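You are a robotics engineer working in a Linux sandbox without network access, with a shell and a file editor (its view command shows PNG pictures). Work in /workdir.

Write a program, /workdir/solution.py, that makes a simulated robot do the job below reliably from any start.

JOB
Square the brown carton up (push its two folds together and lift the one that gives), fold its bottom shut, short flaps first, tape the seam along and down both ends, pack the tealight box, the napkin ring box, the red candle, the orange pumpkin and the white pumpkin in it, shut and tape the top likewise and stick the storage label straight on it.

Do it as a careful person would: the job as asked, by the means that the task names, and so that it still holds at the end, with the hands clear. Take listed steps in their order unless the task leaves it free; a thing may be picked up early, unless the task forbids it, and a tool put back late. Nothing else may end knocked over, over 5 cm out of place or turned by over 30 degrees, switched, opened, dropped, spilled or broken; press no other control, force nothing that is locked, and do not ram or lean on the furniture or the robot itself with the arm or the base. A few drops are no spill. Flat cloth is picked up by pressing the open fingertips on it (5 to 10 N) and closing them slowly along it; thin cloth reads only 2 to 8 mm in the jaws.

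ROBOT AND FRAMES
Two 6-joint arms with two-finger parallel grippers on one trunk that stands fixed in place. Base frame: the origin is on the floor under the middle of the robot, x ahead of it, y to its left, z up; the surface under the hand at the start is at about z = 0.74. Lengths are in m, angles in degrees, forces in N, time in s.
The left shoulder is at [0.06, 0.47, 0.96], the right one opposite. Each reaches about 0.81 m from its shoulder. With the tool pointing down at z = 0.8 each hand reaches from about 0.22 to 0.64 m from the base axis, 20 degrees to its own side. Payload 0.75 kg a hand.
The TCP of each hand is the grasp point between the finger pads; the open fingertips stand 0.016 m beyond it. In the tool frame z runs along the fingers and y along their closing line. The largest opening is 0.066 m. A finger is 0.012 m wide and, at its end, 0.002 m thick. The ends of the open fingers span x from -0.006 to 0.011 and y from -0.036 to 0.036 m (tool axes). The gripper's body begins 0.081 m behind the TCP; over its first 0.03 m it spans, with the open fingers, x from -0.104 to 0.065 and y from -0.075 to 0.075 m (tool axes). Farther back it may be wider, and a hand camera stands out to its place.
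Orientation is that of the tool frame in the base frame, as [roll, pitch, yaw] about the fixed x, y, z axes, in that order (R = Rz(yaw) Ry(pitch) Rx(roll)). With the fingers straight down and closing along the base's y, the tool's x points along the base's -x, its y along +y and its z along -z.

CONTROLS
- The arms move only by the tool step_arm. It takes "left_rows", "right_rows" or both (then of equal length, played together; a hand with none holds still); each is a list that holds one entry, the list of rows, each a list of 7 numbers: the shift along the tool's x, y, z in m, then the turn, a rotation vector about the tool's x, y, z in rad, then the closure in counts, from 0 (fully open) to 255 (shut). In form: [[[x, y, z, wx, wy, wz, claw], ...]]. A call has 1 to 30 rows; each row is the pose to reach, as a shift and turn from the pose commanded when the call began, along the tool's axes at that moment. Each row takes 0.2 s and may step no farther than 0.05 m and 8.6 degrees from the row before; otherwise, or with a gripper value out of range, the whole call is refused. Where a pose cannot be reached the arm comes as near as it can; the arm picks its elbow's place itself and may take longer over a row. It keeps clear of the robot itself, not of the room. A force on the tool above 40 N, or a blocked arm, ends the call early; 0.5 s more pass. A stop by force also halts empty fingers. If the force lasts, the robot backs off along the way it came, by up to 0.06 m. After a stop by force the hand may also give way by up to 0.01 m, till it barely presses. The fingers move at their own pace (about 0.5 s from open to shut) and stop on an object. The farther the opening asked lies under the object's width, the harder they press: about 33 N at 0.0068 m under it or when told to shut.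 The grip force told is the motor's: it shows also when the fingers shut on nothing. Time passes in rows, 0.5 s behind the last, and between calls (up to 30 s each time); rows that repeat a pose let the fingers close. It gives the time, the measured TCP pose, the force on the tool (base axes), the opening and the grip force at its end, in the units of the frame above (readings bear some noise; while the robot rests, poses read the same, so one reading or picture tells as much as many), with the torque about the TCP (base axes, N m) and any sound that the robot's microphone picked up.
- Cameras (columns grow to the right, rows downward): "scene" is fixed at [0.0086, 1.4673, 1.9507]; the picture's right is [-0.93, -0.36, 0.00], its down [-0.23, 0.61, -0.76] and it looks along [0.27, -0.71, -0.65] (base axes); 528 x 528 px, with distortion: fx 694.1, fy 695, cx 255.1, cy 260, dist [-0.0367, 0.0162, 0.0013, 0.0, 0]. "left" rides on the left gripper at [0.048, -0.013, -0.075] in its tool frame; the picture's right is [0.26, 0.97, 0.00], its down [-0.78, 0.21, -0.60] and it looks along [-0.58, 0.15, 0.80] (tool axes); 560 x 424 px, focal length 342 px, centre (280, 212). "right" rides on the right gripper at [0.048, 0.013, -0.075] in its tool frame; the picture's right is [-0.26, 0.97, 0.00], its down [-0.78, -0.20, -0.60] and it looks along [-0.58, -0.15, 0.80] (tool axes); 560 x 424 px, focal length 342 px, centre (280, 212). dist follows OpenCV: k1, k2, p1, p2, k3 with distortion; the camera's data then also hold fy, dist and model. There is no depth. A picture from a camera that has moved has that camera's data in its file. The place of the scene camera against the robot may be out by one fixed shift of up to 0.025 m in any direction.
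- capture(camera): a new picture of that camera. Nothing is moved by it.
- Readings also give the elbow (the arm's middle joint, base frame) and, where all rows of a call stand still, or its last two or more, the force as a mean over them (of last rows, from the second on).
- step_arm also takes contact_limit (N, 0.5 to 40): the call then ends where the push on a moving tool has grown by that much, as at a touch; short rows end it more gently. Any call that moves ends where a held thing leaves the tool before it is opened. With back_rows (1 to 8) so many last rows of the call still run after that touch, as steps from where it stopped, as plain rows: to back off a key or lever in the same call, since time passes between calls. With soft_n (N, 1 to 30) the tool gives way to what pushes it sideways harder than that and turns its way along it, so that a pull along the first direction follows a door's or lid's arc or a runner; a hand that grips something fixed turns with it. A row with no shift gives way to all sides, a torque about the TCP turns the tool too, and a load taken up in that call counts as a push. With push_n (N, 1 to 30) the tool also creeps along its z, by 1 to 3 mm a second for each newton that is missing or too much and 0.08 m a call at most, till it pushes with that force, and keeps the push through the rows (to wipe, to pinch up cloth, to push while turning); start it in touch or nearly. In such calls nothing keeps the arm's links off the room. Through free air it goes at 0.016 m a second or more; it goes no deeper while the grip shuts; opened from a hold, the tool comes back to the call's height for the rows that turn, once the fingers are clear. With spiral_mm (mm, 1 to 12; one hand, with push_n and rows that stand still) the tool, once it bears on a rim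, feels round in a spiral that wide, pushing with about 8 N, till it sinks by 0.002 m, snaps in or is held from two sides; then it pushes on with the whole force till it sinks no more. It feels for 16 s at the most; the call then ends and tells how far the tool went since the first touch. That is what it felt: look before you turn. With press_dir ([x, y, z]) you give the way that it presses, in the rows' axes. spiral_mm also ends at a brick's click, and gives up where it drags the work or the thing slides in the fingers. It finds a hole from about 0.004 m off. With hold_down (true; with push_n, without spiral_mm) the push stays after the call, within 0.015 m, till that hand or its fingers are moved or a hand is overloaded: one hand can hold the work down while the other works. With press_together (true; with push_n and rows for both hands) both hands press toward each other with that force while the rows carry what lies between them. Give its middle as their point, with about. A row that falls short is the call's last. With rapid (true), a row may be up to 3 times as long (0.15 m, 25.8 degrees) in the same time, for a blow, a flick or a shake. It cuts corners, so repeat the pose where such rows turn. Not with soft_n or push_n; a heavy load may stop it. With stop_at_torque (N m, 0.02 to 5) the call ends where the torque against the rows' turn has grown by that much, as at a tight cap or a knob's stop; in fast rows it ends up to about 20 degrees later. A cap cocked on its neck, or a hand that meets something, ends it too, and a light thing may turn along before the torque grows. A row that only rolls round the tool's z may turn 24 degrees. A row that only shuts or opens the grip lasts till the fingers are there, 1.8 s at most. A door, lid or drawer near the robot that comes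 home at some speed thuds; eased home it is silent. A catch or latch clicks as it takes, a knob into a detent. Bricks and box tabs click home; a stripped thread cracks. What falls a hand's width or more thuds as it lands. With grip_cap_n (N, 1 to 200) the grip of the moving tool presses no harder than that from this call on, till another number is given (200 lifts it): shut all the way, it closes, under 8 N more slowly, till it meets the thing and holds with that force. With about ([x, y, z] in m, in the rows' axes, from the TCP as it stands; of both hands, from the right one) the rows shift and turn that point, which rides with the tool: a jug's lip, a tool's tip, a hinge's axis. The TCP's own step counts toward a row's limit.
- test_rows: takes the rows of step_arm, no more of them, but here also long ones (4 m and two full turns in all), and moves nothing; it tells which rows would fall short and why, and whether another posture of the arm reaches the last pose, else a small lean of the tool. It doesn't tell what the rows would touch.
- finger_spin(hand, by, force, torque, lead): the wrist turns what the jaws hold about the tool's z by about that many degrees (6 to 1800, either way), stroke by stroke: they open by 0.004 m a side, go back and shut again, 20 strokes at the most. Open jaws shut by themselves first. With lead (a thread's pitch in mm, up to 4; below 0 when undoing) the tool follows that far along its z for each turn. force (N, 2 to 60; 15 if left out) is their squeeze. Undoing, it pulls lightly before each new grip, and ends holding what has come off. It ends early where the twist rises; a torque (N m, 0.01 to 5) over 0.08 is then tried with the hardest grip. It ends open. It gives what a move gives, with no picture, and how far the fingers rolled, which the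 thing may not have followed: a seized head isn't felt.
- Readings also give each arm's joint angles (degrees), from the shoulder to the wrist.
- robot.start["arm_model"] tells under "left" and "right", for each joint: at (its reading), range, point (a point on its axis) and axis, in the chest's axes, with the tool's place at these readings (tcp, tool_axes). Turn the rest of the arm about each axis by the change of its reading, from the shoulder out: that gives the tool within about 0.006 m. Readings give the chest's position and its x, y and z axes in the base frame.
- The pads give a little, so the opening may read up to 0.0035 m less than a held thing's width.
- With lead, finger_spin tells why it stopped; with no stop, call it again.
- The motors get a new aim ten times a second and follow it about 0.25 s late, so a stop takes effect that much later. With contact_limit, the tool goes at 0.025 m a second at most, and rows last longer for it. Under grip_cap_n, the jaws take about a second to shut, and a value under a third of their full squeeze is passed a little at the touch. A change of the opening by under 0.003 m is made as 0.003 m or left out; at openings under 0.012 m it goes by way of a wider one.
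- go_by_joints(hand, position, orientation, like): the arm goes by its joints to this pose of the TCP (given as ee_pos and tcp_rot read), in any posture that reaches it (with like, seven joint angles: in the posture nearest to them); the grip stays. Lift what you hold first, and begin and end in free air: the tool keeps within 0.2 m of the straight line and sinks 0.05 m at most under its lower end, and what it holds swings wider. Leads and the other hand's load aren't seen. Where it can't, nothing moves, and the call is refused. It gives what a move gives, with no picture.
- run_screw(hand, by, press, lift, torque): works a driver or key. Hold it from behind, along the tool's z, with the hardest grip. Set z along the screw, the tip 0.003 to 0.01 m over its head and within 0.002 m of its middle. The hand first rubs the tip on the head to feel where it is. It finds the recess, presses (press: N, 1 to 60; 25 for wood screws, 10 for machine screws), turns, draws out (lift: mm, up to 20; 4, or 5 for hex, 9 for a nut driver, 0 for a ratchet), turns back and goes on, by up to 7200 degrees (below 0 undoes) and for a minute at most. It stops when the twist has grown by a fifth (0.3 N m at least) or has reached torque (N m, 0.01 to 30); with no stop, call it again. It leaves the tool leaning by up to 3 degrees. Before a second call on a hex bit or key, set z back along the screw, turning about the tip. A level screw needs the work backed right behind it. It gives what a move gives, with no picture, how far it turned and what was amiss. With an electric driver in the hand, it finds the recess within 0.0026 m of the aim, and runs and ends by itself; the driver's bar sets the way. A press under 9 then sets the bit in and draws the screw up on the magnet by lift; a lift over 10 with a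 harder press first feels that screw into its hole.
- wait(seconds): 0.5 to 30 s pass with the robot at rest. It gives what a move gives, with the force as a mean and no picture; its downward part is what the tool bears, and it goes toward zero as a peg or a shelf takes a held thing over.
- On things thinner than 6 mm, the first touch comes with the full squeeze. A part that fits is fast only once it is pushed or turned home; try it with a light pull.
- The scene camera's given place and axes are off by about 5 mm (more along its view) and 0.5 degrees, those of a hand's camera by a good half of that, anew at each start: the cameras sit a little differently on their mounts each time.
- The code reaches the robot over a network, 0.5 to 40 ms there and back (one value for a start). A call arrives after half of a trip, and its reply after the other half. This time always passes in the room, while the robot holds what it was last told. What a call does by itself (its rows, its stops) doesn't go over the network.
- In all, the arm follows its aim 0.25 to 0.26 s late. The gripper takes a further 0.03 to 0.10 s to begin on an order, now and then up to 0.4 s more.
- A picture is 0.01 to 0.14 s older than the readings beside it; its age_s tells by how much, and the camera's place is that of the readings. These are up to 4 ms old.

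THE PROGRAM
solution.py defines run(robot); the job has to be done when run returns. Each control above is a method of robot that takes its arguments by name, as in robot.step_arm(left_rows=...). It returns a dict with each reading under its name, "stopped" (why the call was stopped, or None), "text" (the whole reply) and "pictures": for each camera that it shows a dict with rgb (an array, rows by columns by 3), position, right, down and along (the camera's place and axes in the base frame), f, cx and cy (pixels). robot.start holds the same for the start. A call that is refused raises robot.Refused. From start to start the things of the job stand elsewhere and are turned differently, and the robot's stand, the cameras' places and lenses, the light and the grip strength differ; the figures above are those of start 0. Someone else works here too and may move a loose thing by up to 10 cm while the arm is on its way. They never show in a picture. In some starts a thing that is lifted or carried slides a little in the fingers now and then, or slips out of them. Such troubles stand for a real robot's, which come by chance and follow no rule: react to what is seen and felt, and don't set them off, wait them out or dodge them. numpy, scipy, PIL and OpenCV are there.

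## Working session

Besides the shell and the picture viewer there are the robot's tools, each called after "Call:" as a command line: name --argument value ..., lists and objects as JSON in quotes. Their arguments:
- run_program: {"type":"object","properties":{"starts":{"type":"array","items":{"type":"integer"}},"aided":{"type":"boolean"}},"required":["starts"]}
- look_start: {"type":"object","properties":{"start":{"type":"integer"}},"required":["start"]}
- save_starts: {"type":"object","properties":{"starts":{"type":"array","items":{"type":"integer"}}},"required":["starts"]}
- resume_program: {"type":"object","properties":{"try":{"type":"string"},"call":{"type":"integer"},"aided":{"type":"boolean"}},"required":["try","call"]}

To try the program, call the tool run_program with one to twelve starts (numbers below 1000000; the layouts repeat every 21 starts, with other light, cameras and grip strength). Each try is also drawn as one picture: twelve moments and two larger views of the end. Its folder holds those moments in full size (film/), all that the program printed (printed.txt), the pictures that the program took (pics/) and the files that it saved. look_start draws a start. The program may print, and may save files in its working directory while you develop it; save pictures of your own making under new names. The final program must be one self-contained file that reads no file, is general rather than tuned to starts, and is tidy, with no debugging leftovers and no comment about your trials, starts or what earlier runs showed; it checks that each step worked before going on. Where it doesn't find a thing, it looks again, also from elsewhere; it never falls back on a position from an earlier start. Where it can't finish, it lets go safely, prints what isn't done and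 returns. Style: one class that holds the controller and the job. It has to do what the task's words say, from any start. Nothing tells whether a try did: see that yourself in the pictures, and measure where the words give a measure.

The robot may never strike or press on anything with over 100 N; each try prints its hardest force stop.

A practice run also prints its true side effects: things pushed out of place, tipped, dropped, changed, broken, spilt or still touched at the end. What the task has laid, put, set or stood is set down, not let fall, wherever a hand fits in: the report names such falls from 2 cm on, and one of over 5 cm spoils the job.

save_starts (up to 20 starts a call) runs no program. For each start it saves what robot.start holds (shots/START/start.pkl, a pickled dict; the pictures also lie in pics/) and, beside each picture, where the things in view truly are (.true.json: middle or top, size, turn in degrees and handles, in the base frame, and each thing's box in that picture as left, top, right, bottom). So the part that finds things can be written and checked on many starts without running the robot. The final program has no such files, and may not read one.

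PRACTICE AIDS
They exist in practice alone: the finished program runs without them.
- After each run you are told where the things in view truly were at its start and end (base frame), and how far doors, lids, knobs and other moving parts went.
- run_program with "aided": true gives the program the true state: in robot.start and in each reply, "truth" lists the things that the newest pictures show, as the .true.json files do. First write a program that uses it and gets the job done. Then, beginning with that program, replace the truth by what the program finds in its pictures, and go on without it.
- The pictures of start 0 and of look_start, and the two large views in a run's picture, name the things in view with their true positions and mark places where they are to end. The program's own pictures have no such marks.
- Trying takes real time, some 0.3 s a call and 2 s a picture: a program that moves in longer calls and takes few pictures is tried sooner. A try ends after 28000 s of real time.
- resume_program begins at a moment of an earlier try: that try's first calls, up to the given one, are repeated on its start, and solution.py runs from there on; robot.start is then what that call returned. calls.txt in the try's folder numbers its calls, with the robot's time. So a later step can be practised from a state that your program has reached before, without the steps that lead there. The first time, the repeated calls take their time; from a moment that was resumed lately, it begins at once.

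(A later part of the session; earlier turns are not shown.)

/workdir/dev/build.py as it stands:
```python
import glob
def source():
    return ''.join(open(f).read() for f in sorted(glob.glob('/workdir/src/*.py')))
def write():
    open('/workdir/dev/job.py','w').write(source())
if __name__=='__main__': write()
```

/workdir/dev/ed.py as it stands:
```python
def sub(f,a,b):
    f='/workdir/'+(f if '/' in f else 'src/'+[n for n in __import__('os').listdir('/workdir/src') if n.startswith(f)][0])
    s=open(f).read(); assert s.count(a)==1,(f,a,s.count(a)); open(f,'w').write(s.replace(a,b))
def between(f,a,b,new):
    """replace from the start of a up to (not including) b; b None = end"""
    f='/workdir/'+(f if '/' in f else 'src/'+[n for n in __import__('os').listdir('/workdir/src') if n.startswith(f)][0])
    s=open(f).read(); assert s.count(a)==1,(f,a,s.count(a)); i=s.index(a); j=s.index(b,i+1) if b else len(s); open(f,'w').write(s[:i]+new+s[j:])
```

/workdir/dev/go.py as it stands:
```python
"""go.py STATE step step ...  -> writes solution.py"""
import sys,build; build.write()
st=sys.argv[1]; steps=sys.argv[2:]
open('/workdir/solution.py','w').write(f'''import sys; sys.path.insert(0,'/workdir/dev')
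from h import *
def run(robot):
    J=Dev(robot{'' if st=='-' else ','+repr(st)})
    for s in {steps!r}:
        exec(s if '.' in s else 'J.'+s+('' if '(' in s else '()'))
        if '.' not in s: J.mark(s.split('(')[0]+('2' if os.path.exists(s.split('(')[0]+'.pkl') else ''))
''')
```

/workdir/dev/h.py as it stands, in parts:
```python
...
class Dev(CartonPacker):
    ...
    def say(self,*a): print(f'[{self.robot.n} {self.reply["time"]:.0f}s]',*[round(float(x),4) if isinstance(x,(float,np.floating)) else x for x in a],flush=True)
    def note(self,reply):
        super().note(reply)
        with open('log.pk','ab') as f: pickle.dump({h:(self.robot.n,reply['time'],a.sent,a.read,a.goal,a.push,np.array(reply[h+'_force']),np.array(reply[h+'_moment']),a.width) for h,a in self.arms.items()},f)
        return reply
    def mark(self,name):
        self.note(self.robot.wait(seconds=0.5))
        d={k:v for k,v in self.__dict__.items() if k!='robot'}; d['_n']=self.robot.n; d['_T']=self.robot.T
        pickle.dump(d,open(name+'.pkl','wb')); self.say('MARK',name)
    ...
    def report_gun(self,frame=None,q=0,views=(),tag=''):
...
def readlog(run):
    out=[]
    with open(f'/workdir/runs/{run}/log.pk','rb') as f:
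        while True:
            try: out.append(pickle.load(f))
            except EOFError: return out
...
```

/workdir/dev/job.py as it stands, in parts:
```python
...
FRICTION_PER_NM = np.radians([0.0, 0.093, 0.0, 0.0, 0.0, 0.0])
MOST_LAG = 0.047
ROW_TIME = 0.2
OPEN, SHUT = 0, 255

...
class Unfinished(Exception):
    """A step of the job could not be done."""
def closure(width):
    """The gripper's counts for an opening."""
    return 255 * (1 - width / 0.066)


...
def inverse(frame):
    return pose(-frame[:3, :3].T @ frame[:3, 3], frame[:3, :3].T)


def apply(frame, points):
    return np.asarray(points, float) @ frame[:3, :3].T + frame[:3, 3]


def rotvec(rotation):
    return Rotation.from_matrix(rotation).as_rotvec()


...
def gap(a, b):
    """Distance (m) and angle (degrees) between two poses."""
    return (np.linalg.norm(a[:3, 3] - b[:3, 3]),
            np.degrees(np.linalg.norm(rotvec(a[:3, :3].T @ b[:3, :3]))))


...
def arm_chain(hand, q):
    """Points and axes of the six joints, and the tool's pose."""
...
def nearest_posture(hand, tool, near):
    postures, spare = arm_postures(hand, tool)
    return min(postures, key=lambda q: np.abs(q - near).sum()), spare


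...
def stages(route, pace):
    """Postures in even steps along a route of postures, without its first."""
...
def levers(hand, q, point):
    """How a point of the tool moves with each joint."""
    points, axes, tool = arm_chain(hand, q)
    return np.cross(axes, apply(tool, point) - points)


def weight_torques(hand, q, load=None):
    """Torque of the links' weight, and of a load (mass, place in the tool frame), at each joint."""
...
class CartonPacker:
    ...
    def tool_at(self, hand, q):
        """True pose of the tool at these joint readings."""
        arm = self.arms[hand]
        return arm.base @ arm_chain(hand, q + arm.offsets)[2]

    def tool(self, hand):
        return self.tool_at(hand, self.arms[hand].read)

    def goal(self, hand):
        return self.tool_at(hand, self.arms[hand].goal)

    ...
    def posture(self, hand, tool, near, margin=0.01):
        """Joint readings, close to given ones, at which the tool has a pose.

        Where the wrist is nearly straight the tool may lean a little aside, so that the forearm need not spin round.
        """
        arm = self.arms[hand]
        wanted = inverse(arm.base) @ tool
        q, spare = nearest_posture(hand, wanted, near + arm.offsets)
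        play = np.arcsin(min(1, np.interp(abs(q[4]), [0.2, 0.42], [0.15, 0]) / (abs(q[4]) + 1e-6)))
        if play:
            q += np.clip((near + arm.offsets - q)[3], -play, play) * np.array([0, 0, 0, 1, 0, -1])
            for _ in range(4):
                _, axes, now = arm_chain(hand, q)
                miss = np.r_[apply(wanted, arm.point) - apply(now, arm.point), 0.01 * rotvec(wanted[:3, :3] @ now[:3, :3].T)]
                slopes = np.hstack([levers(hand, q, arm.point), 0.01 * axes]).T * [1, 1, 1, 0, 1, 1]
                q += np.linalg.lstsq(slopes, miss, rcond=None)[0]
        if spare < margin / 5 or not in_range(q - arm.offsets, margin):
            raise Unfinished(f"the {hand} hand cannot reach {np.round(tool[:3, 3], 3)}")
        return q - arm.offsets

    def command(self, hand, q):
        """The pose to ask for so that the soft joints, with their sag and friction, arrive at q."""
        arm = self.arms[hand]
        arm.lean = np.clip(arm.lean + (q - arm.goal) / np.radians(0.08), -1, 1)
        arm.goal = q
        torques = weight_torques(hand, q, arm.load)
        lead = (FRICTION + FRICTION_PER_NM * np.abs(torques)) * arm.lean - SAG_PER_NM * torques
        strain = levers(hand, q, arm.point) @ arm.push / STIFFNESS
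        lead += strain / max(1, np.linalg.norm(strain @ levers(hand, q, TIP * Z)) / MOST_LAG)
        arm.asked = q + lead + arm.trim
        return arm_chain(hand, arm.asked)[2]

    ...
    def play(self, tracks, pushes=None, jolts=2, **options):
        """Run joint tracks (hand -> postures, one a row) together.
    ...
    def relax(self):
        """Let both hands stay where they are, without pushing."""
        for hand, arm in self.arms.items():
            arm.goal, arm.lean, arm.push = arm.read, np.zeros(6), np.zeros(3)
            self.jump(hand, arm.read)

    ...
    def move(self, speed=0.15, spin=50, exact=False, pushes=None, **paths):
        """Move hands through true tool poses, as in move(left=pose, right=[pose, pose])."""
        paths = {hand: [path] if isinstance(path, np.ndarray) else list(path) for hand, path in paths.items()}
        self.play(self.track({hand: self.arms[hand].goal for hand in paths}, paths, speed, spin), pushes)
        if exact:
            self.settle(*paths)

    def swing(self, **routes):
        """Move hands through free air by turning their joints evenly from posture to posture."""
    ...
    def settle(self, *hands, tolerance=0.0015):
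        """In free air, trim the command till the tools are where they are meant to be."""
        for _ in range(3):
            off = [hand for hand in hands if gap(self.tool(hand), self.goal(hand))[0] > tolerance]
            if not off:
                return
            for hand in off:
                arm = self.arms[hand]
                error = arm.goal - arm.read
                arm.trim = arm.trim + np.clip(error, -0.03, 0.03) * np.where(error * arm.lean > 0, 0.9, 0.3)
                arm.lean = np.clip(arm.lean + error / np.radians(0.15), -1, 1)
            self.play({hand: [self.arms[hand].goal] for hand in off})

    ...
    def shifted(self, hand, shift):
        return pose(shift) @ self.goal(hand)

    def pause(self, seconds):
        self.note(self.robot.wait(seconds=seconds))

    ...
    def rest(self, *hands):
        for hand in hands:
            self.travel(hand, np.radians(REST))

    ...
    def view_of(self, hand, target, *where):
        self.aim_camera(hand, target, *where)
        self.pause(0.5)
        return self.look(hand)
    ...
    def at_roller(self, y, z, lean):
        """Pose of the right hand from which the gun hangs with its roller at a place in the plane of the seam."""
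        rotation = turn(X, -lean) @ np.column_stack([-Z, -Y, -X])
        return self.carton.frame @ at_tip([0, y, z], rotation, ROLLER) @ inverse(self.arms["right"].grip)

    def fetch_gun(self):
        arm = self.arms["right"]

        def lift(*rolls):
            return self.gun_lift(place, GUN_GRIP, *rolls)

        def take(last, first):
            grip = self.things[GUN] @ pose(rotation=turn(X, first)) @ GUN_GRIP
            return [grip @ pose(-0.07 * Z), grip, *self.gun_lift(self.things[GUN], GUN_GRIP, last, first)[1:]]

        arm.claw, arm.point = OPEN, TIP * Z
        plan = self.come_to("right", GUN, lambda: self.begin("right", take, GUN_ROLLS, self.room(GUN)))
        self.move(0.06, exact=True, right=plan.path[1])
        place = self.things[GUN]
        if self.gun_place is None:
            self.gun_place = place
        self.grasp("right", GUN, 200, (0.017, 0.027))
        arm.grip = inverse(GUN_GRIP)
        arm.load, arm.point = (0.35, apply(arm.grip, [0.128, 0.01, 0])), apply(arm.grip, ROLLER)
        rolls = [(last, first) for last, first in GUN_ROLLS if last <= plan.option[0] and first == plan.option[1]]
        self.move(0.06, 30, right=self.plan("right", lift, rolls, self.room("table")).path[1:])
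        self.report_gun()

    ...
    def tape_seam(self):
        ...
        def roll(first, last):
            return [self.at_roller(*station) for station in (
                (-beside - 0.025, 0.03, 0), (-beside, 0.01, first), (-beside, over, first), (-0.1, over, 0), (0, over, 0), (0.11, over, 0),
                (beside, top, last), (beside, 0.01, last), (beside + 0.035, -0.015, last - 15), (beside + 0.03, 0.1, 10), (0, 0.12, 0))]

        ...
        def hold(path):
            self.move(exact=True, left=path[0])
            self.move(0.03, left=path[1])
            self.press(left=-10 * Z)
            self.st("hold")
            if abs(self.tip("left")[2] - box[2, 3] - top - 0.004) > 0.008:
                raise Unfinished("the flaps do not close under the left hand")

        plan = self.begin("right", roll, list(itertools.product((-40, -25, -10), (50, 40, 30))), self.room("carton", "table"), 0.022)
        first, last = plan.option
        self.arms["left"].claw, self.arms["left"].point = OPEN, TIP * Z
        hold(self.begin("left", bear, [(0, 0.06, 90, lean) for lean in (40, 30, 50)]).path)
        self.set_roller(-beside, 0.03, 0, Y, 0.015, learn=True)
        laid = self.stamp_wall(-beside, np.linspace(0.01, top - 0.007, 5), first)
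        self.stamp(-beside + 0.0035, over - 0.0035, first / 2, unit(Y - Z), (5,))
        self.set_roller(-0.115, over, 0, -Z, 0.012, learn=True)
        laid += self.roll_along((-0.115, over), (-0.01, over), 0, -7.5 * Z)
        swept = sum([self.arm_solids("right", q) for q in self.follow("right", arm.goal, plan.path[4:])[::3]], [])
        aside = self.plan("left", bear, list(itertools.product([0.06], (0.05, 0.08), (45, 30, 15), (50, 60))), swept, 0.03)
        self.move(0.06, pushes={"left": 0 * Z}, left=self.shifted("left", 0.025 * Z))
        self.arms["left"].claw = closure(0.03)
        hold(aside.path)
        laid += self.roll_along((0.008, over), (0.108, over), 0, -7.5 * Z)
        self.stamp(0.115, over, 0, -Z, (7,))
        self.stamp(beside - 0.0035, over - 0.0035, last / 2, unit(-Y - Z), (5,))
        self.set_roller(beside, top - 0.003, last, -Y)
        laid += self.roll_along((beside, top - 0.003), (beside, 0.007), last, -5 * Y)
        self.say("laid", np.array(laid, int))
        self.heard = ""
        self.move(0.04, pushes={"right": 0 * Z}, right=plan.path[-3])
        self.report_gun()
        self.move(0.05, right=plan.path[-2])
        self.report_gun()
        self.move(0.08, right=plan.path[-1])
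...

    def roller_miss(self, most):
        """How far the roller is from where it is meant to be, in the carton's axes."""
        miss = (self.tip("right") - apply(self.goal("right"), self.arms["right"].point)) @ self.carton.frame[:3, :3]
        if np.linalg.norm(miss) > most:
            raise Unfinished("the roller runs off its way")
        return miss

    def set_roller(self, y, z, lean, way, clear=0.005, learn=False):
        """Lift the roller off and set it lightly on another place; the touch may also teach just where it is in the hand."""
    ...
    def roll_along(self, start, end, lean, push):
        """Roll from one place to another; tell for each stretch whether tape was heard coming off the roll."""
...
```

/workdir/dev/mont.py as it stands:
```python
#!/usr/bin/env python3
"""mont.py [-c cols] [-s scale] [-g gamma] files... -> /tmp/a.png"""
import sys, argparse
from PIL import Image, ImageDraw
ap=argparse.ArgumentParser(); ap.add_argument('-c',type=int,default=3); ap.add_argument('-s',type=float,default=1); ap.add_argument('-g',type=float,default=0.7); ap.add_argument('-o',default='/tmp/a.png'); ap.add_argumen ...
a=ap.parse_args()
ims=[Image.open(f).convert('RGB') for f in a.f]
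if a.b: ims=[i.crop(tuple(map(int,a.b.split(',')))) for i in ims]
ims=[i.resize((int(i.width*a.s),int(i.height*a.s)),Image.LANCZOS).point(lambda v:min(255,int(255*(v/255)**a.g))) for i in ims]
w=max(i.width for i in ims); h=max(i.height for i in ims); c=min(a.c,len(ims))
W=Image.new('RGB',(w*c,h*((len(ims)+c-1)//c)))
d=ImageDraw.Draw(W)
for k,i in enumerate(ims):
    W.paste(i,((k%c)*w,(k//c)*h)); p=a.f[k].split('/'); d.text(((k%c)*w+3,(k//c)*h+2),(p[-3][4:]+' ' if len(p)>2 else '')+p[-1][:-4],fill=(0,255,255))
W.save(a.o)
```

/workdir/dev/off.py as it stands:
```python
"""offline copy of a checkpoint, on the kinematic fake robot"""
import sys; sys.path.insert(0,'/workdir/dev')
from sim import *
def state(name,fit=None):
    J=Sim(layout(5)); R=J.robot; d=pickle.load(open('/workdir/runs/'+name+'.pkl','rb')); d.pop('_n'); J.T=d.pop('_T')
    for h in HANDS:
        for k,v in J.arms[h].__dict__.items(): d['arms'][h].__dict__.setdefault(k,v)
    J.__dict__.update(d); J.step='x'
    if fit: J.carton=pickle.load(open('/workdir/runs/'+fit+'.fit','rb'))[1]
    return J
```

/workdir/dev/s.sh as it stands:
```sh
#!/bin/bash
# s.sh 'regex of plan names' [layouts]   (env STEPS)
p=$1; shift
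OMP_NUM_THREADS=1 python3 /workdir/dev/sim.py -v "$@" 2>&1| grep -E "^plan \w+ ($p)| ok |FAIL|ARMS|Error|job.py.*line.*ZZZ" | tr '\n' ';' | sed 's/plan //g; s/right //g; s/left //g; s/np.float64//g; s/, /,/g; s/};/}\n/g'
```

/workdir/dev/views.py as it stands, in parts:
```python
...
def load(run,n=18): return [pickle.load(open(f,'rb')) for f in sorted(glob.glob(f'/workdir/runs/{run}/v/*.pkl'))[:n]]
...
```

```bash
cd /workdir && python3 dev/mont.py -c 2 -s 1.2 runs/061_start13/v/*.jpg; cat > solution.py <<'E'
import sys; sys.path.insert(0,'/workdir/dev')
from h import *
import io,contextlib
def run(robot):
    J=Dev(robot,'054_start13/fetch_gun'); J.note(robot.start); J.arms['left'].claw=closure(.03); a=J.arms['right']; a.load=(.5,a.load[1]); J.relax(); assert a.width>.015
    J.carton.upper[:]=90
    def go(*legs):
        t=[a.goal]
        for d,n in legs: t+=list(np.linspace(t[-1],t[-1]+np.radians([0,*d,0,0,0]),n+1)[1:])
        with contextlib.redirect_stdout(io.StringIO()):
            try: J.play({'right':t[1:]})
            except Unfinished as e: return 'STOP'
        return '%.1f'%np.degrees(a.read-a.goal)[1]
    def to(q): J.play({'right':stages([a.goal,np.radians(q)],.4)})
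    J.move(.06,left=J.shifted('left',.05*Z)); J.rest('left'); go(([0,-30],10))
    for q5 in (-100,-62):
      for name,legs in [('slow',[([-8,10],14)]),('mid',[([-8,10],4)]),('fast',[([-8,16],2)]),('dip',[([3,-3],2),([-11,13],5)]),('pre',[([-1,0],2),([-2,8],1),([-6,8],2)]),('shake',[([-.5,4],1),([-.5,-4],1)]*3+[([-6,8],3)])]:
        out=[]
        for k in range(3):
            to([90,56,28,80,q5,-120]); J.pause(1); tq=weight_torques('right',a.read,a.load)[1]; out.append(go(*legs))
        print(q5,round(tq,1),name,out,a.width)
E
```

```text
(no output)
```

View /tmp/a.png

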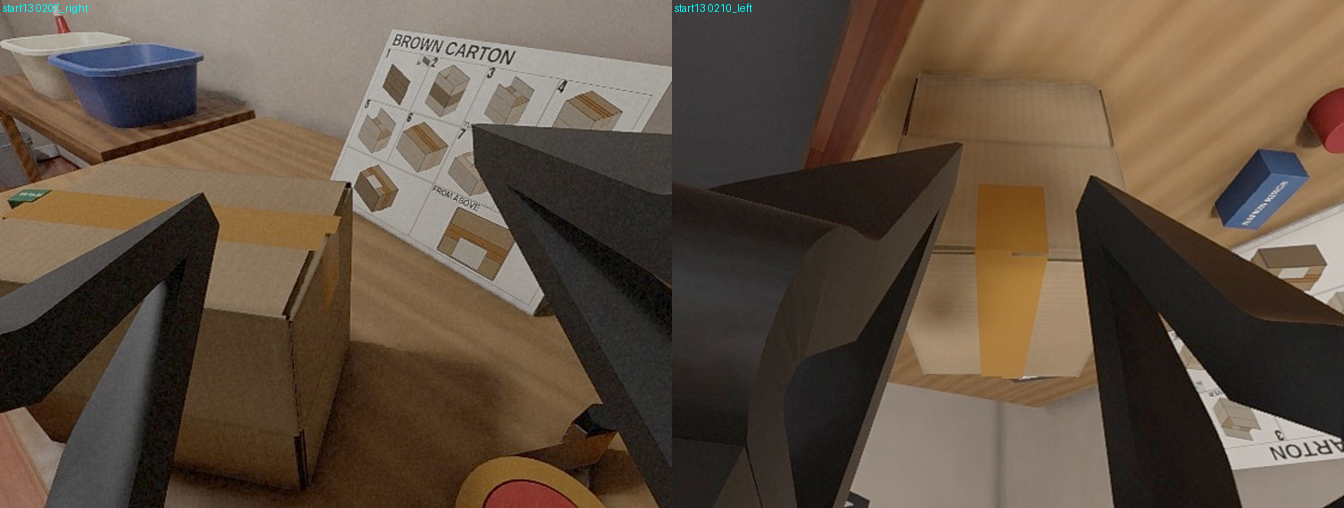

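Call:
resume_program --try "060_start13" --call 268

```text
start 13: the program ran to its end; ended at 619 s after 149 calls; force stops 18, the hardest at 41 N; side effects: tape gun is still touched; picture: runs/062_start13/film.png
truly, at the start (base frame, m): brown carton middle [0.391, 0.14, 0.742], turned -94.0 degrees; tealight box middle [0.391, 0.502, 0.758], turned -53.0 degrees; brown carton inside top [0.342, 0.143, 0.828], turned -94.0 degrees; napkin ring box middle [0.628, 0.128, 0.76], turned 115.0 degrees; red candle middle [0.603, 0.229, 0.761], turned -4.0 degrees; orange pumpkin middle [0.509, 0.358, 0.762], turned 2.0 degrees; white pumpkin middle [0.293, 0.501, 0.762], turned -118.0 degrees; storage label middle [0.649, -0.373, 0.815], turned -125.0 degrees; brown carton back wall middle [0.379, -0.03, 0.752], turned to 178.0 degrees (shut 90.0, open 0.0); brown carton back bottom flap middle [0.281, -0.023, 0.752], turned to 0.0 degrees (shut 90.0, open 0.0); brown carton back top flap middle [0.478, -0.037, 0.752], turned to 0.0 degrees (shut 90.0, open 0.0); brown carton front bottom flap middle [0.293, 0.147, 0.742], turned to 0.0 degrees (shut 90.0, open 0.0); brown carton left wall middle [0.394, 0.175, 0.749], turned to 2.0 degrees (shut 90.0, open 0.0); brown carton left bottom flap middle [0.299, 0.181, 0.749], turned to 0.0 degrees (shut 90.0, open 0.0); brown carton front top flap middle [0.49, 0.133, 0.742], turned to 0.0 degrees (shut 90.0, open 0.0); brown carton left top flap middle [0.488, 0.168, 0.749], turned to 0.0 degrees (shut 90.0, open 0.0)
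truly, at the end (base frame, m): brown carton middle [0.299, -0.065, 0.881], turned -59.0 degrees; tealight box middle [0.391, 0.502, 0.758], turned -53.0 degrees; brown carton inside top [0.374, -0.021, 0.931], turned -59.0 degrees; napkin ring box middle [0.628, 0.128, 0.76], turned 115.0 degrees; red candle middle [0.603, 0.229, 0.761], turned -4.0 degrees; orange pumpkin middle [0.509, 0.358, 0.762], turned 2.0 degrees; white pumpkin middle [0.293, 0.501, 0.762], turned -118.0 degrees; storage label middle [0.649, -0.373, 0.815], turned -125.0 degrees; red tape gun middle [0.275, 0.185, 1.077], turned -53.0 degrees; brown carton left bottom flap middle [0.334, 0.043, 0.933], turned to 90.0 degrees (shut 90.0, open 0.0); brown carton left wall middle [0.314, 0.081, 0.881], turned to 87.7 degrees (shut 90.0, open 0.0); brown carton front bottom flap middle [0.337, -0.043, 0.937], turned to 90.2 degrees (shut 90.0, open 0.0); brown carton back bottom flap middle [0.415, -0.004, 0.937], turned to 90.2 degrees (shut 90.0, open 0.0); brown carton left top flap middle [0.314, 0.081, 0.787], turned to -0.0 degrees (shut 90.0, open 0.0); brown carton back wall middle [0.452, 0.018, 0.881], turned to 92.3 degrees (shut 90.0, open 0.0); brown carton front top flap middle [0.301, -0.065, 0.783], turned to 1.7 degrees (shut 90.0, open 0.0)
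truly, parts that move: brown carton back wall turns from 90 (shut) to 0 (open) degrees: 178 at the start, 92.3 to 178 on the way, 92.3 at the end; brown carton back bottom flap turns from 90 (shut) to 0 (open) degrees: 0 at the start, 0 to 90.3 on the way, 90.2 at the end; brown carton back top flap turns from 90 (shut) to 0 (open) degrees: 0 at the start, 0 to 0.2 on the way, 0.2 at the end; brown carton front bottom flap turns from 90 (shut) to 0 (open) degrees: 0 at the start, 0 to 90.2 on the way, 90.2 at the end; brown carton left wall turns from 90 (shut) to 0 (open) degrees: 2 at the start, 2 to 87.7 on the way, 87.7 at the end; brown carton left bottom flap turns from 90 (shut) to 0 (open) degrees: 0 at the start, 0 to 90 on the way, 90 at the end; brown carton front top flap turns from 90 (shut) to 0 (open) degrees: 0 at the start, 0 to 1.7 on the way, 1.7 at the end; brown carton left top flap turns from 90 (shut) to 0 (open) degrees: 0 at the start, 0 to 0 on the way, -0 at the end
resumed 174 297.4 421.2
-100 11.5 slow ['0.4', '0.4', '0.3'] 0.0218
-100 11.5 mid ['0.5', '0.8', '0.0'] 0.0218
-100 11.5 fast ['-0.3', '0.0', '0.2'] 0.0218
-100 11.5 dip ['0.6', '0.4', '0.6'] 0.0218
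-100 11.5 pre ['0.2', '0.2', '0.4'] 0.0218
-100 11.5 shake ['0.5', '0.9', '0.8'] 0.0218
-62 12.6 slow ['STOP', 'STOP', 'STOP'] 0.0218
-62 12.6 mid ['STOP', 'STOP', 'STOP'] 0.0218
-62 12.6 fast ['STOP', 'STOP', 'STOP'] 0.0218
-62 12.7 dip ['STOP', 'STOP', 'STOP'] 0.0218
-62 12.7 pre ['STOP', 'STOP', 'STOP'] 0.0218
-62 12.8 shake ['STOP', 'STOP', 'STOP'] 0.0218
```

```bash
cd /workdir
grep -n "wait" runs/061_start13/calls.txt | tail -3
python3 - <<'E'
import sys; sys.path.insert(0,'dev')
from ed import *
sub('00','MOST_LAG = 0.047\n','MOST_LAG = 0.047\nMOST_LIFT = 11.2\n')
between('10','        Where the wrist is nearly straight','        if spare < margin / 5 or','''        The tool may lean a little aside: where the wrist is nearly straight, so that the forearm need not spin round,
        and where the shoulder cannot raise the arm.
        """
        arm = self.arms[hand]
        wanted, last = inverse(arm.base) @ tool, near + arm.offsets
        q, spare = nearest_posture(hand, wanted, last)
        free = np.ones(6)
        play = np.arcsin(min(1, np.interp(abs(q[4]), [0.2, 0.42], [0.15, 0]) / (abs(q[4]) + 1e-6)))
        if play:
            q, free[3] = q + np.clip((last - q)[3], -play, play) * np.array([0, 0, 0, 1, 0, -1]), 0
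        if q[1] < last[1] and self.stalls(hand, near):
            q[1], free[1] = last[1], 0
        for _ in range(0 if free.all() else 5):
            _, axes, now = arm_chain(hand, q)
            miss = np.r_[apply(wanted, arm.point) - apply(now, arm.point), 0.01 * rotvec(wanted[:3, :3] @ now[:3, :3].T)]
            q += np.linalg.lstsq(np.hstack([levers(hand, q, arm.point), 0.01 * axes]).T * free, miss, rcond=None)[0]
''')
sub('10','    def command(self','''    def stalls(self, hand, q):
        """Whether an arm and its load are stretched too far out for the shoulder to raise them."""
        return self.arms[hand].load is not None and weight_torques(hand, q, self.arms[hand].load)[1] > MOST_LIFT

    def command(self''')
sub('10','''            off = [hand for hand in hands if gap(self.tool(hand), self.goal(hand))[0] > tolerance]
''','''            off = [hand for hand in hands
                   if gap(self.tool(hand), self.goal(hand))[0] > tolerance and not self.stalls(hand, self.arms[hand].goal)]
''')
sub('50','(0.35, apply','(0.5, apply')
sub('50','(beside, top, last), (beside, 0.01, last), (beside + 0.035, -0.015, last - 15), (beside + 0.03, 0.1, 10), (0, 0.12, 0))]','(beside + 0.005, top, last), (beside, 0.01, last))]')
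sub('50','(50, 40, 30))), self.room','(60, 55, 50, 40, 30))), self.room')
between('50','        self.set_roller(beside, top - 0.003','    def roller_miss','''        self.set_roller(beside, top - 0.001, last, -Y)
        laid += self.roll_along((beside, top - 0.001), (beside, 0.02), last, -5.5 * Y)
        self.say("laid", np.array(laid, int))
        self.move(0.04, 20, right=self.at_roller(beside, 0.02, min(last, 38)))
        self.report_gun()
        self.move(0.04, pushes={"right": 0 * Z}, right=self.at_roller(beside + 0.04, 0.03, last - 20))
        self.report_gun()
        self.move(0.06, pushes={"left": 0 * Z}, left=self.shifted("left", 0.05 * Z))
        self.carton.upper[:] = 90
        self.draw_in_gun()
        self.report_gun()
        if "snap" not in self.heard:
            raise Unfinished("the tape is not cut")

    def draw_in_gun(self):
        """Tuck the gun in with elbow and wrist, so that the shoulder can raise it."""
        self.rest("left")
        q = np.degrees(self.arms["right"].goal)
        self.swing(right=np.radians([[*q[:2], 20, *q[3:]], [*q[:2], 20, 85, -102, -150], [q[0], 15, 70, 85, -102, -120]]))

''')
E
python3 dev/build.py; STEPS='square_up;stand_up;fold_short_flaps;fold_long_flaps;tape_seam;return_gun' dev/s.sh 'roll'
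python3 dev/go.py 054_start13/fetch_gun tape_seam return_gun "J.view_of('left',apply(J.carton.frame,[0,.1,.04]),0,35,.3)"
```

```text
298:298 471.1 s wait
300:300 475.9 s wait
303:303 479.4 s wait
roll (-40,60) 50;5 ok t=356 calls=192 cpu=11 {'wp': '0.39,-0.04,30'}
roll (-40,55) 50;0 ok t=348 calls=185 cpu=7 {'wp': '0.40,-0.02,30','lift': 0,'lay': 1}
roll (-40,60) 50;2 ok t=359 calls=193 cpu=8 {'wp': '0.41,-0.04,35'}
roll (-40,55) 50;4 ok t=336 calls=183 cpu=8 {'wp': '0.38,-0.02,30'}
roll (-40,55) 50;7 ok t=369 calls=195 cpu=10 {'wp': '0.40,-0.02,30'}
roll (-40,60) 50;8 ok t=365 calls=193 cpu=9 {'slide': -1,'wp': '0.35,-0.06,30'}
roll (-40,55) 50;9 ok t=353 calls=186 cpu=9 {'wp': '0.40,-0.02,30'}
roll (-40,55) 50;13 ok t=346 calls=184 cpu=8 {'wp': '0.38,-0.02,30'}
16 FAIL tape_seam: the hand has no reach for its roll t=224 calls=102 cpu=7 {'wp': '0.35,0.06,35'}
roll (-40,60) 50;18 ok t=344 calls=182 cpu=7 {'wp': '0.39,-0.03,30'}
roll (-40,55) 50;20 ok t=341 calls=184 cpu=8 {'wp': '0.39,-0.02,30'}
```

Call:
resume_program --try "054_start13" --call 174 --aided true

```text
start 13: the program crashed; ended at 329 s after 17 calls; force stops 0; side effects: none; picture: runs/063_start13/film.png
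truly, at the start (base frame, m): brown carton middle [0.391, 0.14, 0.742], turned -94.0 degrees; tealight box middle [0.391, 0.502, 0.758], turned -53.0 degrees; brown carton inside top [0.342, 0.143, 0.828], turned -94.0 degrees; napkin ring box middle [0.628, 0.128, 0.76], turned 115.0 degrees; red candle middle [0.603, 0.229, 0.761], turned -4.0 degrees; orange pumpkin middle [0.509, 0.358, 0.762], turned 2.0 degrees; white pumpkin middle [0.293, 0.501, 0.762], turned -118.0 degrees; storage label middle [0.649, -0.373, 0.815], turned -125.0 degrees; brown carton back wall middle [0.379, -0.03, 0.752], turned to 178.0 degrees (shut 90.0, open 0.0); brown carton back bottom flap middle [0.281, -0.023, 0.752], turned to 0.0 degrees (shut 90.0, open 0.0); brown carton back top flap middle [0.478, -0.037, 0.752], turned to 0.0 degrees (shut 90.0, open 0.0); brown carton front bottom flap middle [0.293, 0.147, 0.742], turned to 0.0 degrees (shut 90.0, open 0.0); brown carton left wall middle [0.394, 0.175, 0.749], turned to 2.0 degrees (shut 90.0, open 0.0); brown carton left bottom flap middle [0.299, 0.181, 0.749], turned to 0.0 degrees (shut 90.0, open 0.0); brown carton front top flap middle [0.49, 0.133, 0.742], turned to 0.0 degrees (shut 90.0, open 0.0); brown carton left top flap middle [0.488, 0.168, 0.749], turned to 0.0 degrees (shut 90.0, open 0.0)
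truly, at the end (base frame, m): brown carton middle [0.29, -0.042, 0.881], turned -57.0 degrees; tealight box middle [0.391, 0.502, 0.758], turned -53.0 degrees; napkin ring box middle [0.628, 0.128, 0.76], turned 115.0 degrees; red candle middle [0.603, 0.229, 0.761], turned -4.0 degrees; orange pumpkin middle [0.509, 0.358, 0.762], turned 2.0 degrees; white pumpkin middle [0.293, 0.501, 0.762], turned -118.0 degrees; storage label middle [0.649, -0.373, 0.815], turned -125.0 degrees; brown carton front bottom flap middle [0.319, -0.023, 0.963], turned to 53.0 degrees (shut 90.0, open 0.0); brown carton left bottom flap middle [0.32, 0.068, 0.934], turned to 88.8 degrees (shut 90.0, open 0.0); brown carton right bottom flap middle [0.408, -0.062, 0.934], turned to 88.8 degrees (shut 90.0, open 0.0); brown carton right wall middle [0.431, -0.099, 0.881], turned to 88.1 degrees (shut 90.0, open 0.0); brown carton back bottom flap middle [0.41, 0.03, 0.964], turned to 52.1 degrees (shut 90.0, open 0.0); brown carton left wall middle [0.297, 0.105, 0.881], turned to 88.1 degrees (shut 90.0, open 0.0); brown carton back wall middle [0.438, 0.048, 0.881], turned to 91.9 degrees (shut 90.0, open 0.0); brown carton right top flap middle [0.43, -0.098, 0.787], turned to 0.9 degrees (shut 90.0, open 0.0); brown carton left top flap middle [0.297, 0.105, 0.787], turned to 0.1 degrees (shut 90.0, open 0.0)
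truly, parts that move: brown carton back wall turns from 90 (shut) to 0 (open) degrees: 178 at the start, 91.9 to 178 on the way, 91.9 at the end; brown carton back bottom flap turns from 90 (shut) to 0 (open) degrees: 0 at the start, 0 to 52.1 on the way, 52.1 at the end; brown carton back top flap turns from 90 (shut) to 0 (open) degrees: 0 at the start, 0 to 0.1 on the way, 0.1 at the end; brown carton front bottom flap turns from 90 (shut) to 0 (open) degrees: 0 at the start, 0 to 53.3 on the way, 53 at the end; brown carton left wall turns from 90 (shut) to 0 (open) degrees: 2 at the start, 2 to 88.1 on the way, 88.1 at the end; brown carton left bottom flap turns from 90 (shut) to 0 (open) degrees: 0 at the start, 0 to 88.9 on the way, 88.8 at the end; brown carton front top flap turns from 90 (shut) to 0 (open) degrees: 0 at the start, 0 to 1.9 on the way, 1.9 at the end; brown carton left top flap turns from 90 (shut) to 0 (open) degrees: 0 at the start, 0 to 0.1 on the way, 0.1 at the end
resumed 174 297.4 297.4
[174 297s] plan right show (-0.17,) 50
[182 314s] gun fit q0.39 [-1.  1. -6.] [ 1.   4.4 -0.5]
[182 314s]  [  26 -165  150] true [  23 -169  142] sw [0 1] w21.8 F1 q2 -0.5 
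[188 324s] carton q0.53 err [1. 4. 2.] y0.1 skew -2.6 [53. 87. 55. 88.]
[188 324s]  bbf=52.1 fbf=53.3 lbf=88.9 rbf=88.9 rw=87.7 C(302 -69 881 y-60 t90)
[188 324s] plan right roll (-40, 60) 50
[189] !! step_arm stopped in row 7 (right hand): the held thing left the tool; the commanded pose is now the measured one ['heard: thud']
Traceback (most recent call last):
  File "solution.py", line 6, in run
    exec(s if '.' in s else 'J.'+s+('' if '(' in s else '()'))
    ~~~~^^^^^^^^^^^^^^^^^^^^^^^^^^^^^^^^^^^^^^^^^^^^^^^^^^^^^^
  File "<string>", line 1, in <module>
  File "/workdir/dev/job.py", line 1496, in tape_seam
    plan = self.begin("right", roll, list(itertools.product((-40, -25, -10), (60, 55, 50, 40, 30))), self.room("carton", "table"), 0.022)
  File "/workdir/dev/job.py", line 713, in begin
    self.travel(hand, found.posture)
    ~~~~~~~~~~~^^^^^^^^^^^^^^^^^^^^^
  File "/workdir/dev/job.py", line 670, in travel
    self.swing(**{hand: self.route(hand, q)})
    ~~~~~~~~~~^^^^^^^^^^^^^^^^^^^^^^^^^^^^^^^
  File "/workdir/dev/job.py", line 565, in swing
    self.play(tracks)
    ~~~~~~~~~^^^^^^^^
  File "/workdir/dev/job.py", line 507, in play
    raise Unfinished(f"a move fell short: {reply['stopped'] or 'out of reach'}")
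job.Unfinished: a move fell short: stopped in row 7 (right hand): the held thing left the tool; the commanded pose is now the measured one
```

```bash
cd /workdir && cat dev/layouts.py dev/views.py; ls shots
```

```text
import json,glob,numpy as np,cv2,os,pickle
def truth(n):
    T={}
    for f in glob.glob(f'/workdir/shots/{n}/pics/*.true.json'):
        d=json.load(open(f))
        for t in d['things']: T[t['name']]=t
    f=f'/workdir/dev/truth/{n%21}.pkl'
    if os.path.exists(f): T.update(pickle.load(open(f,'rb')))
    return T
if __name__=='__main__':
    S=260; tiles=[]
    for n in range(20):
        T=truth(n); im=np.full((200,330,3),255,np.uint8)
        P=lambda p:(int(165-p[1]*S),int(200-(p[0]-0.13)*S))
        def rect(c,s,yaw,col):
            a=np.radians(yaw); u=np.array([np.cos(a),np.sin(a)]); v=np.array([-u[1],u[0]])
            cv2.polylines(im,[np.array([P(np.array(c[:2])+i*s[0]/2*u+j*s[1]/2*v) for i,j in((1,1),(1,-1),(-1,-1),(-1,1))])],True,col,1,cv2.LINE_AA)
        rect([.4,-.03],[.178,.248],30,(200,200,200))
        for s in (-1,1): cv2.circle(im,P([.06,.47*s]),int(.6*S),(220,220,255)); cv2.circle(im,P([.06,.47*s]),int(.75*S),(235,235,255))
        for k,t in T.items():
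            if k=='brown carton':
                a=np.radians(t['yaw']); rect(np.array(t['centre'][:2])+.085*np.array([np.cos(a),np.sin(a)]),[.41,.282],t['yaw'],(0,90,160))
            elif not k.startswith('brown'):
                rect(t['centre'],t['size'],t.get('yaw',0),(0,0,255) if 'gun' in k else (0,140,0) if 'label' in k else (200,0,0))
        cv2.putText(im,str(n),(2,14),0,.5,(0,0,0)); im[:,-1]=0; im[-1]=0; tiles.append(im)
        print(n,[k for k in ('tealight box','napkin ring box','red candle','orange pumpkin','white pumpkin','storage label','red tape gun','brown carton') if k not in T],[k for k in T if not k.startswith('brown') and k not in ('tealight box','napkin ring box','red candle','orange pumpkin','white pumpkin','storage label','red tape gun')])
    cv2.imwrite('/tmp/a.png',np.vstack([np.hstack(tiles[i:i+4]) for i in range(0,20,4)]))
import sys,glob; sys.path.insert(0,'/workdir/dev')
import build; build.write()
from h import *
class Nob:
    Refused=Exception
    def __init__(s): s.start=pickle.load(open('/workdir/shots/5/start.pkl','rb'))
class Off(CartonPacker):
    def __init__(s): super().__init__(Nob())
    def say(s,*a): print(*a)
def load(run,n=18): return [pickle.load(open(f,'rb')) for f in sorted(glob.glob(f'/workdir/runs/{run}/v/*.pkl'))[:n]]
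def truth(V):
    T={}
    for v in V: T.update(v.truth)
    return T
RUNS=['005_start5']+['038_start%d'%n for n in (0,2,4,7,8,9,13,16,18,20)]
def show(p): return (255*(np.clip(np.exp(p)-6,0,255)/255)**.7).astype(np.uint8)[...,::-1]
def cal(run):
    J=Off(); J.arms,V=pickle.load(open(f'/workdir/dev/cal/{run[4:]}.pkl','rb'))
    for v in V: v.tints=None
    J.balance_colours(V); return J,V,truth(V)

def yaw(F): return np.degrees(np.arctan2(F[1,0],F[0,0]))
def true_frame(T,k):
    if k==GUN: g=T['red tape gun']; return pose(g['handles'][0],turn(Z,g['yaw']))
    if k==LABEL: g=T['storage label']; return pose(g['centre'],turn(Z,g['yaw']+90))
    if k=='flat': g=T['brown carton']; return pose([*g['centre'][:2],TABLE],turn(Z,g['yaw']+90))
    return pose([*T[k]['centre'][:2],TABLE+REST_HEIGHT[k]],turn(Z,T[k]['yaw']))
PAL=dict(wood=(90,120,150),other=(40,40,40),green=(0,200,0),blue=(255,80,0),red=(0,0,255),orange=(0,170,255),white=(255,255,255))
def crop(J,v,k,F,n=220):
    P=[project(v,apply(F,p))[0] for _,p in SHAPES[k]]; A=np.vstack(P); c=(A.max(0)+A.min(0))/2; s=n/(1.35*np.ptp(A,axis=0).max())
    M=np.array([[s,0,n/2-s*c[0]],[0,s,n/2-s*c[1]]]); out=[]
    for im in (show(np.log(v.rgb+6.)),(sum(J.tint(v,c)[...,None]*p for c,p in PAL.items())*v.clear[...,None]).astype(np.uint8)):
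        im=cv2.warpAffine(np.ascontiguousarray(im),M,(n,n),flags=cv2.INTER_CUBIC)
        for p in P: cv2.polylines(im,[cv2.convexHull(((p@M[:,:2].T+M[:,2])*16).astype(np.int32))],True,(255,255,0),1,cv2.LINE_AA,4)
        out.append(im)
    return np.vstack(out)
0
1
10
11
12
13
14
15
16
17
18
19
2
3
4
5
6
7
8
9
```

```bash
cd /workdir && python3 -c "
import cv2
im=cv2.imread('runs/063_start13/film.png'); cv2.imwrite('/tmp/b.png',im[400:])"; python3 dev/layouts.py >/dev/null
```

```text
(no output)
```

View /tmp/b.png

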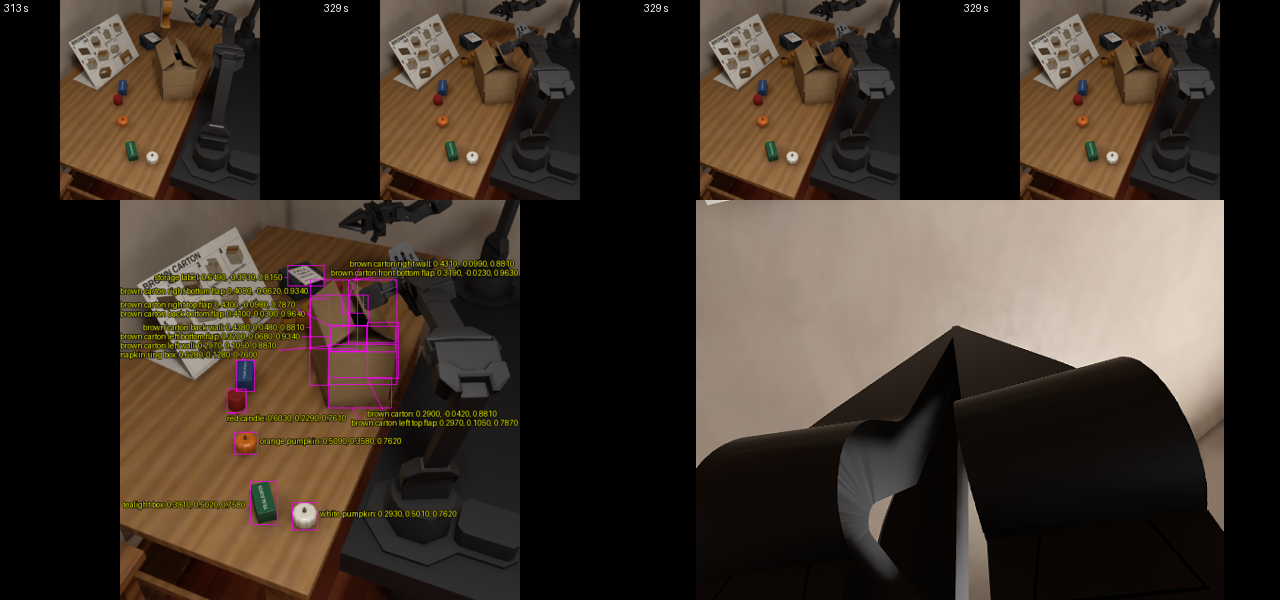

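View /tmp/a.png

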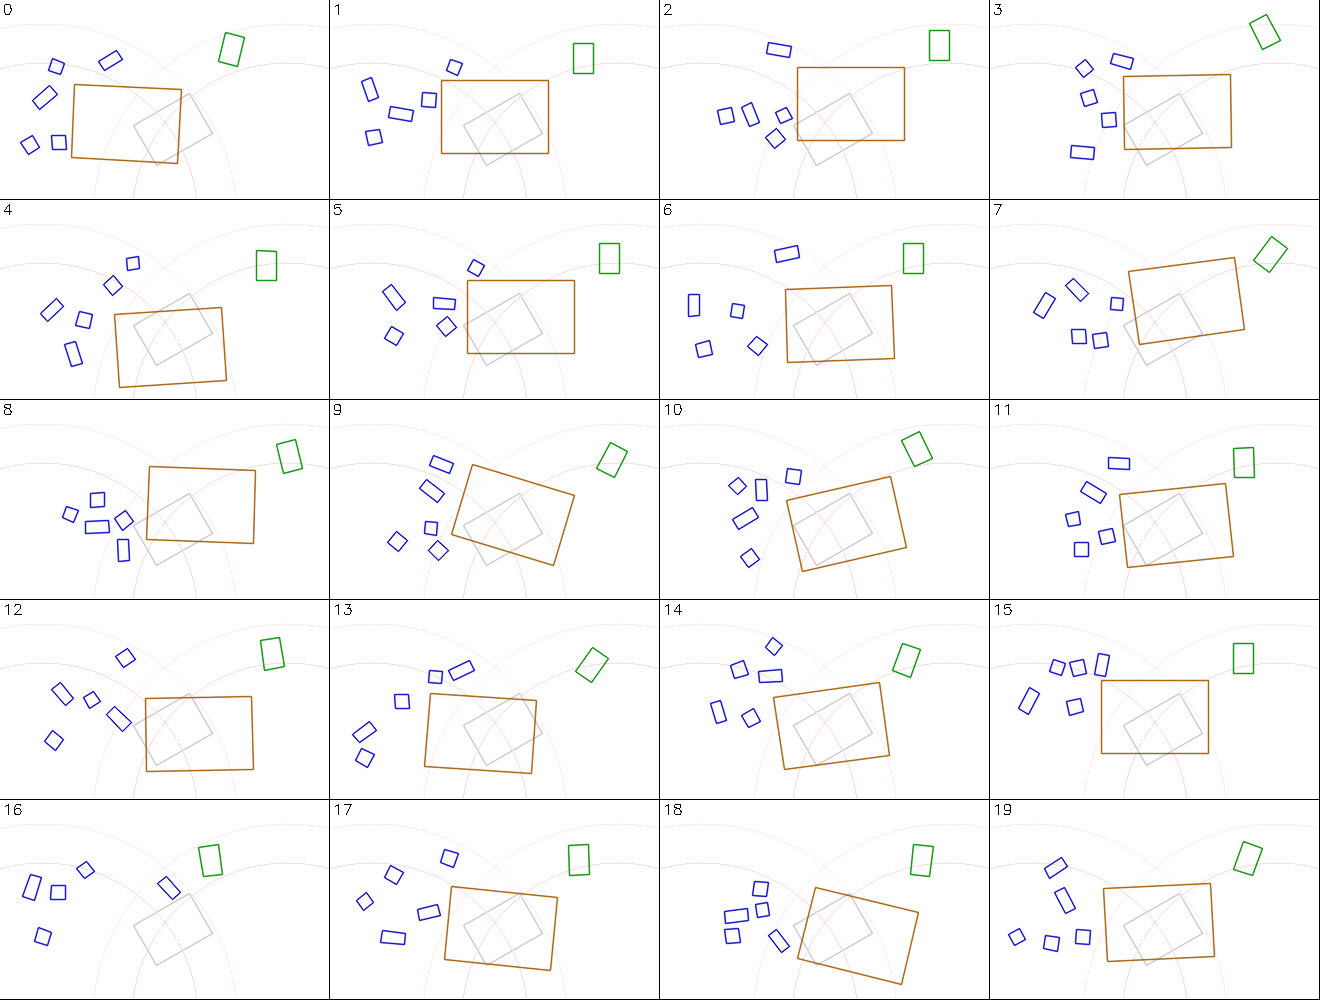

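```bash
cd /workdir && python3 - <<'E'
import sys,glob; sys.path.insert(0,'dev')
from off import *
J=state('054_start13/fetch_gun')
for r in ('054','055','057','060','063'):
  for e in readlog(r+'_start13'):
    n,t,sent,read,goal,push,F,M,w=e['right']
    if n in (187,189): print(r,n,t,np.degrees(read).round(),np.degrees(goal).round(),w,(apply(inverse(J.carton.frame)@J.tool_at('right',read)@J.arms['right'].grip,ROLLER)*1e3).round())
E
```

```text
054 187 323.6 [ 35. -12. 113.  21. -12. -21.] [ 35. -12. 113.  21. -12. -22.] 0.0218 [   1. -167.  147.]
054 189 330.7 [ 10.  19. 132. -27. -65.  62.] [ 10.  18. 132. -27. -65.  63.] 0.0218 [ -10. -163.   -6.]
055 187 324.0 [ 35. -12. 112.  22. -12. -22.] [ 35. -12. 113.  21. -12. -22.] 0.0218 [  -0. -167.  148.]
055 189 327.4 [ 35.  -4. 129.   2. -35.  -3.] [ 35.  -5. 130.   2. -36.  -3.] 0.0218 [ -10. -163.   25.]
057 187 324.5 [ 35. -12. 112.  21. -12. -22.] [ 35. -12. 113.  21. -12. -22.] 0.0218 [  -0. -168.  147.]
057 189 328.7 [ 36.  -5. 130.   4. -36.  -4.] [ 36.  -5. 130.   4. -36.  -5.] 0.0218 [ -11. -162.   25.]
060 187 323.8 [ 35. -12. 112.  21. -12. -22.] [ 35. -12. 113.  21. -12. -22.] 0.0218 [  -0. -168.  147.]
060 189 327.4 [ 35.  -5. 130.   3. -35.  -4.] [ 35.  -5. 130.   3. -35.  -4.] 0.0218 [ -11. -164.   26.]
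063 187 324.3 [ 35. -12. 112.  22. -12. -22.] [ 35. -12. 113.  21. -12. -22.] 0.0218 [   0. -167.  148.]
063 189 327.2 [ 36.  -7. 127.   7. -27.  -7.] [ 36.  -7. 128.   7. -27.  -8.] 0.0 [ -21. -162.   37.]
```

```bash
cd /workdir && cat > solution.py <<'E'
import sys; sys.path.insert(0,'/workdir/dev')
from h import *
def run(robot):
    J=Dev(robot,'054_start13/fetch_gun'); J.robot.n=191; J.note(robot.start); a=J.arms['right']; J.relax(); J.mark('dropped')
    a.load=a.holds=None; a.claw=OPEN
    J.rest('left'); J.view_of('right',np.array([.5,-.2,.76]),0,60,.4);J.view_of('right',np.array([.5,-.2,.76]),-30,40,.4); print(J.robot.T['red tape gun'],J.gun_place)
E
```

```text
(no output)
```

Call:
resume_program --try "063_start13" --call 191 --aided true

```text
start 13: the program ran to its end; ended at 341 s after 10 calls; force stops 0; side effects: none; picture: runs/064_start13/film.png
truly, at the start (base frame, m): brown carton middle [0.391, 0.14, 0.742], turned -94.0 degrees; tealight box middle [0.391, 0.502, 0.758], turned -53.0 degrees; brown carton inside top [0.342, 0.143, 0.828], turned -94.0 degrees; napkin ring box middle [0.628, 0.128, 0.76], turned 115.0 degrees; red candle middle [0.603, 0.229, 0.761], turned -4.0 degrees; orange pumpkin middle [0.509, 0.358, 0.762], turned 2.0 degrees; white pumpkin middle [0.293, 0.501, 0.762], turned -118.0 degrees; storage label middle [0.649, -0.373, 0.815], turned -125.0 degrees; brown carton back wall middle [0.379, -0.03, 0.752], turned to 178.0 degrees (shut 90.0, open 0.0); brown carton back bottom flap middle [0.281, -0.023, 0.752], turned to 0.0 degrees (shut 90.0, open 0.0); brown carton back top flap middle [0.478, -0.037, 0.752], turned to 0.0 degrees (shut 90.0, open 0.0); brown carton front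 bottom flap middle [0.293, 0.147, 0.742], turned to 0.0 degrees (shut 90.0, open 0.0); brown carton left wall middle [0.394, 0.175, 0.749], turned to 2.0 degrees (shut 90.0, open 0.0); brown carton left bottom flap middle [0.299, 0.181, 0.749], turned to 0.0 degrees (shut 90.0, open 0.0); brown carton front top flap middle [0.49, 0.133, 0.742], turned to 0.0 degrees (shut 90.0, open 0.0); brown carton left top flap middle [0.488, 0.168, 0.749], turned to 0.0 degrees (shut 90.0, open 0.0)
truly, at the end (base frame, m): brown carton middle [0.283, -0.038, 0.881], turned -61.0 degrees; tealight box middle [0.391, 0.502, 0.758], turned -53.0 degrees; brown carton inside top [0.359, 0.004, 0.931], turned -61.0 degrees; napkin ring box middle [0.628, 0.128, 0.76], turned 115.0 degrees; red candle middle [0.603, 0.229, 0.761], turned -4.0 degrees; orange pumpkin middle [0.509, 0.358, 0.762], turned 2.0 degrees; white pumpkin middle [0.293, 0.501, 0.762], turned -118.0 degrees; storage label middle [0.649, -0.374, 0.815], turned -125.0 degrees; brown carton front bottom flap middle [0.313, -0.021, 0.963], turned to 52.9 degrees (shut 90.0, open 0.0); brown carton right bottom flap middle [0.4, -0.067, 0.934], turned to 88.9 degrees (shut 90.0, open 0.0); brown carton right wall middle [0.42, -0.105, 0.881], turned to 87.7 degrees (shut 90.0, open 0.0); brown carton front top flap middle [0.284, -0.037, 0.783], turned to 1.4 degrees (shut 90.0, open 0.0); brown carton right top flap middle [0.419, -0.105, 0.787], turned to 0.7 degrees (shut 90.0, open 0.0); brown carton back bottom flap middle [0.409, 0.024, 0.964], turned to 52.1 degrees (shut 90.0, open 0.0); brown carton left bottom flap middle [0.321, 0.07, 0.934], turned to 88.9 degrees (shut 90.0, open 0.0); brown carton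 back wall middle [0.438, 0.041, 0.881], turned to 92.3 degrees (shut 90.0, open 0.0)
truly, parts that move: brown carton back wall turns from 90 (shut) to 0 (open) degrees: 178 at the start, 92.3 to 178 on the way, 92.3 at the end; brown carton back bottom flap turns from 90 (shut) to 0 (open) degrees: 0 at the start, 0 to 52.1 on the way, 52.1 at the end; brown carton back top flap turns from 90 (shut) to 0 (open) degrees: 0 at the start, 0 to 0 on the way, 0 at the end; brown carton front bottom flap turns from 90 (shut) to 0 (open) degrees: 0 at the start, 0 to 53.3 on the way, 52.9 at the end; brown carton left wall turns from 90 (shut) to 0 (open) degrees: 2 at the start, 2 to 87.7 on the way, 87.7 at the end; brown carton left bottom flap turns from 90 (shut) to 0 (open) degrees: 0 at the start, 0 to 88.9 on the way, 88.9 at the end; brown carton front top flap turns from 90 (shut) to 0 (open) degrees: 0 at the start, 0 to 1.9 on the way, 1.4 at the end; brown carton left top flap turns from 90 (shut) to 0 (open) degrees: 0 at the start, 0 to 0 on the way, 0 at the end
resumed 174 297.4 328.6
[194 331s] MARK dropped
[196] !! step_arm None ['heard: thud']
{'name': 'red tape gun', 'centre': [0.577, -0.322, 0.769], 'size': [0.307, 0.125, 0.058], 'yaw': 65.0, 'tilt': 0, 'foot_top_z': [0.74, 0.798], 'handles': [[0.554, -0.414, 0.769]]} [[ 0.8879 -0.4601  0.      0.3146]
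 [ 0.4601  0.8879  0.     -0.4063]
 [ 0.      0.      1.      0.7737]
 [ 0.      0.      0.      1.    ]]
```

```bash
cd /workdir && python3 dev/mont.py -c 2 -s 1.1 runs/064_start13/v/*.jpg
```

```text
(no output)
```

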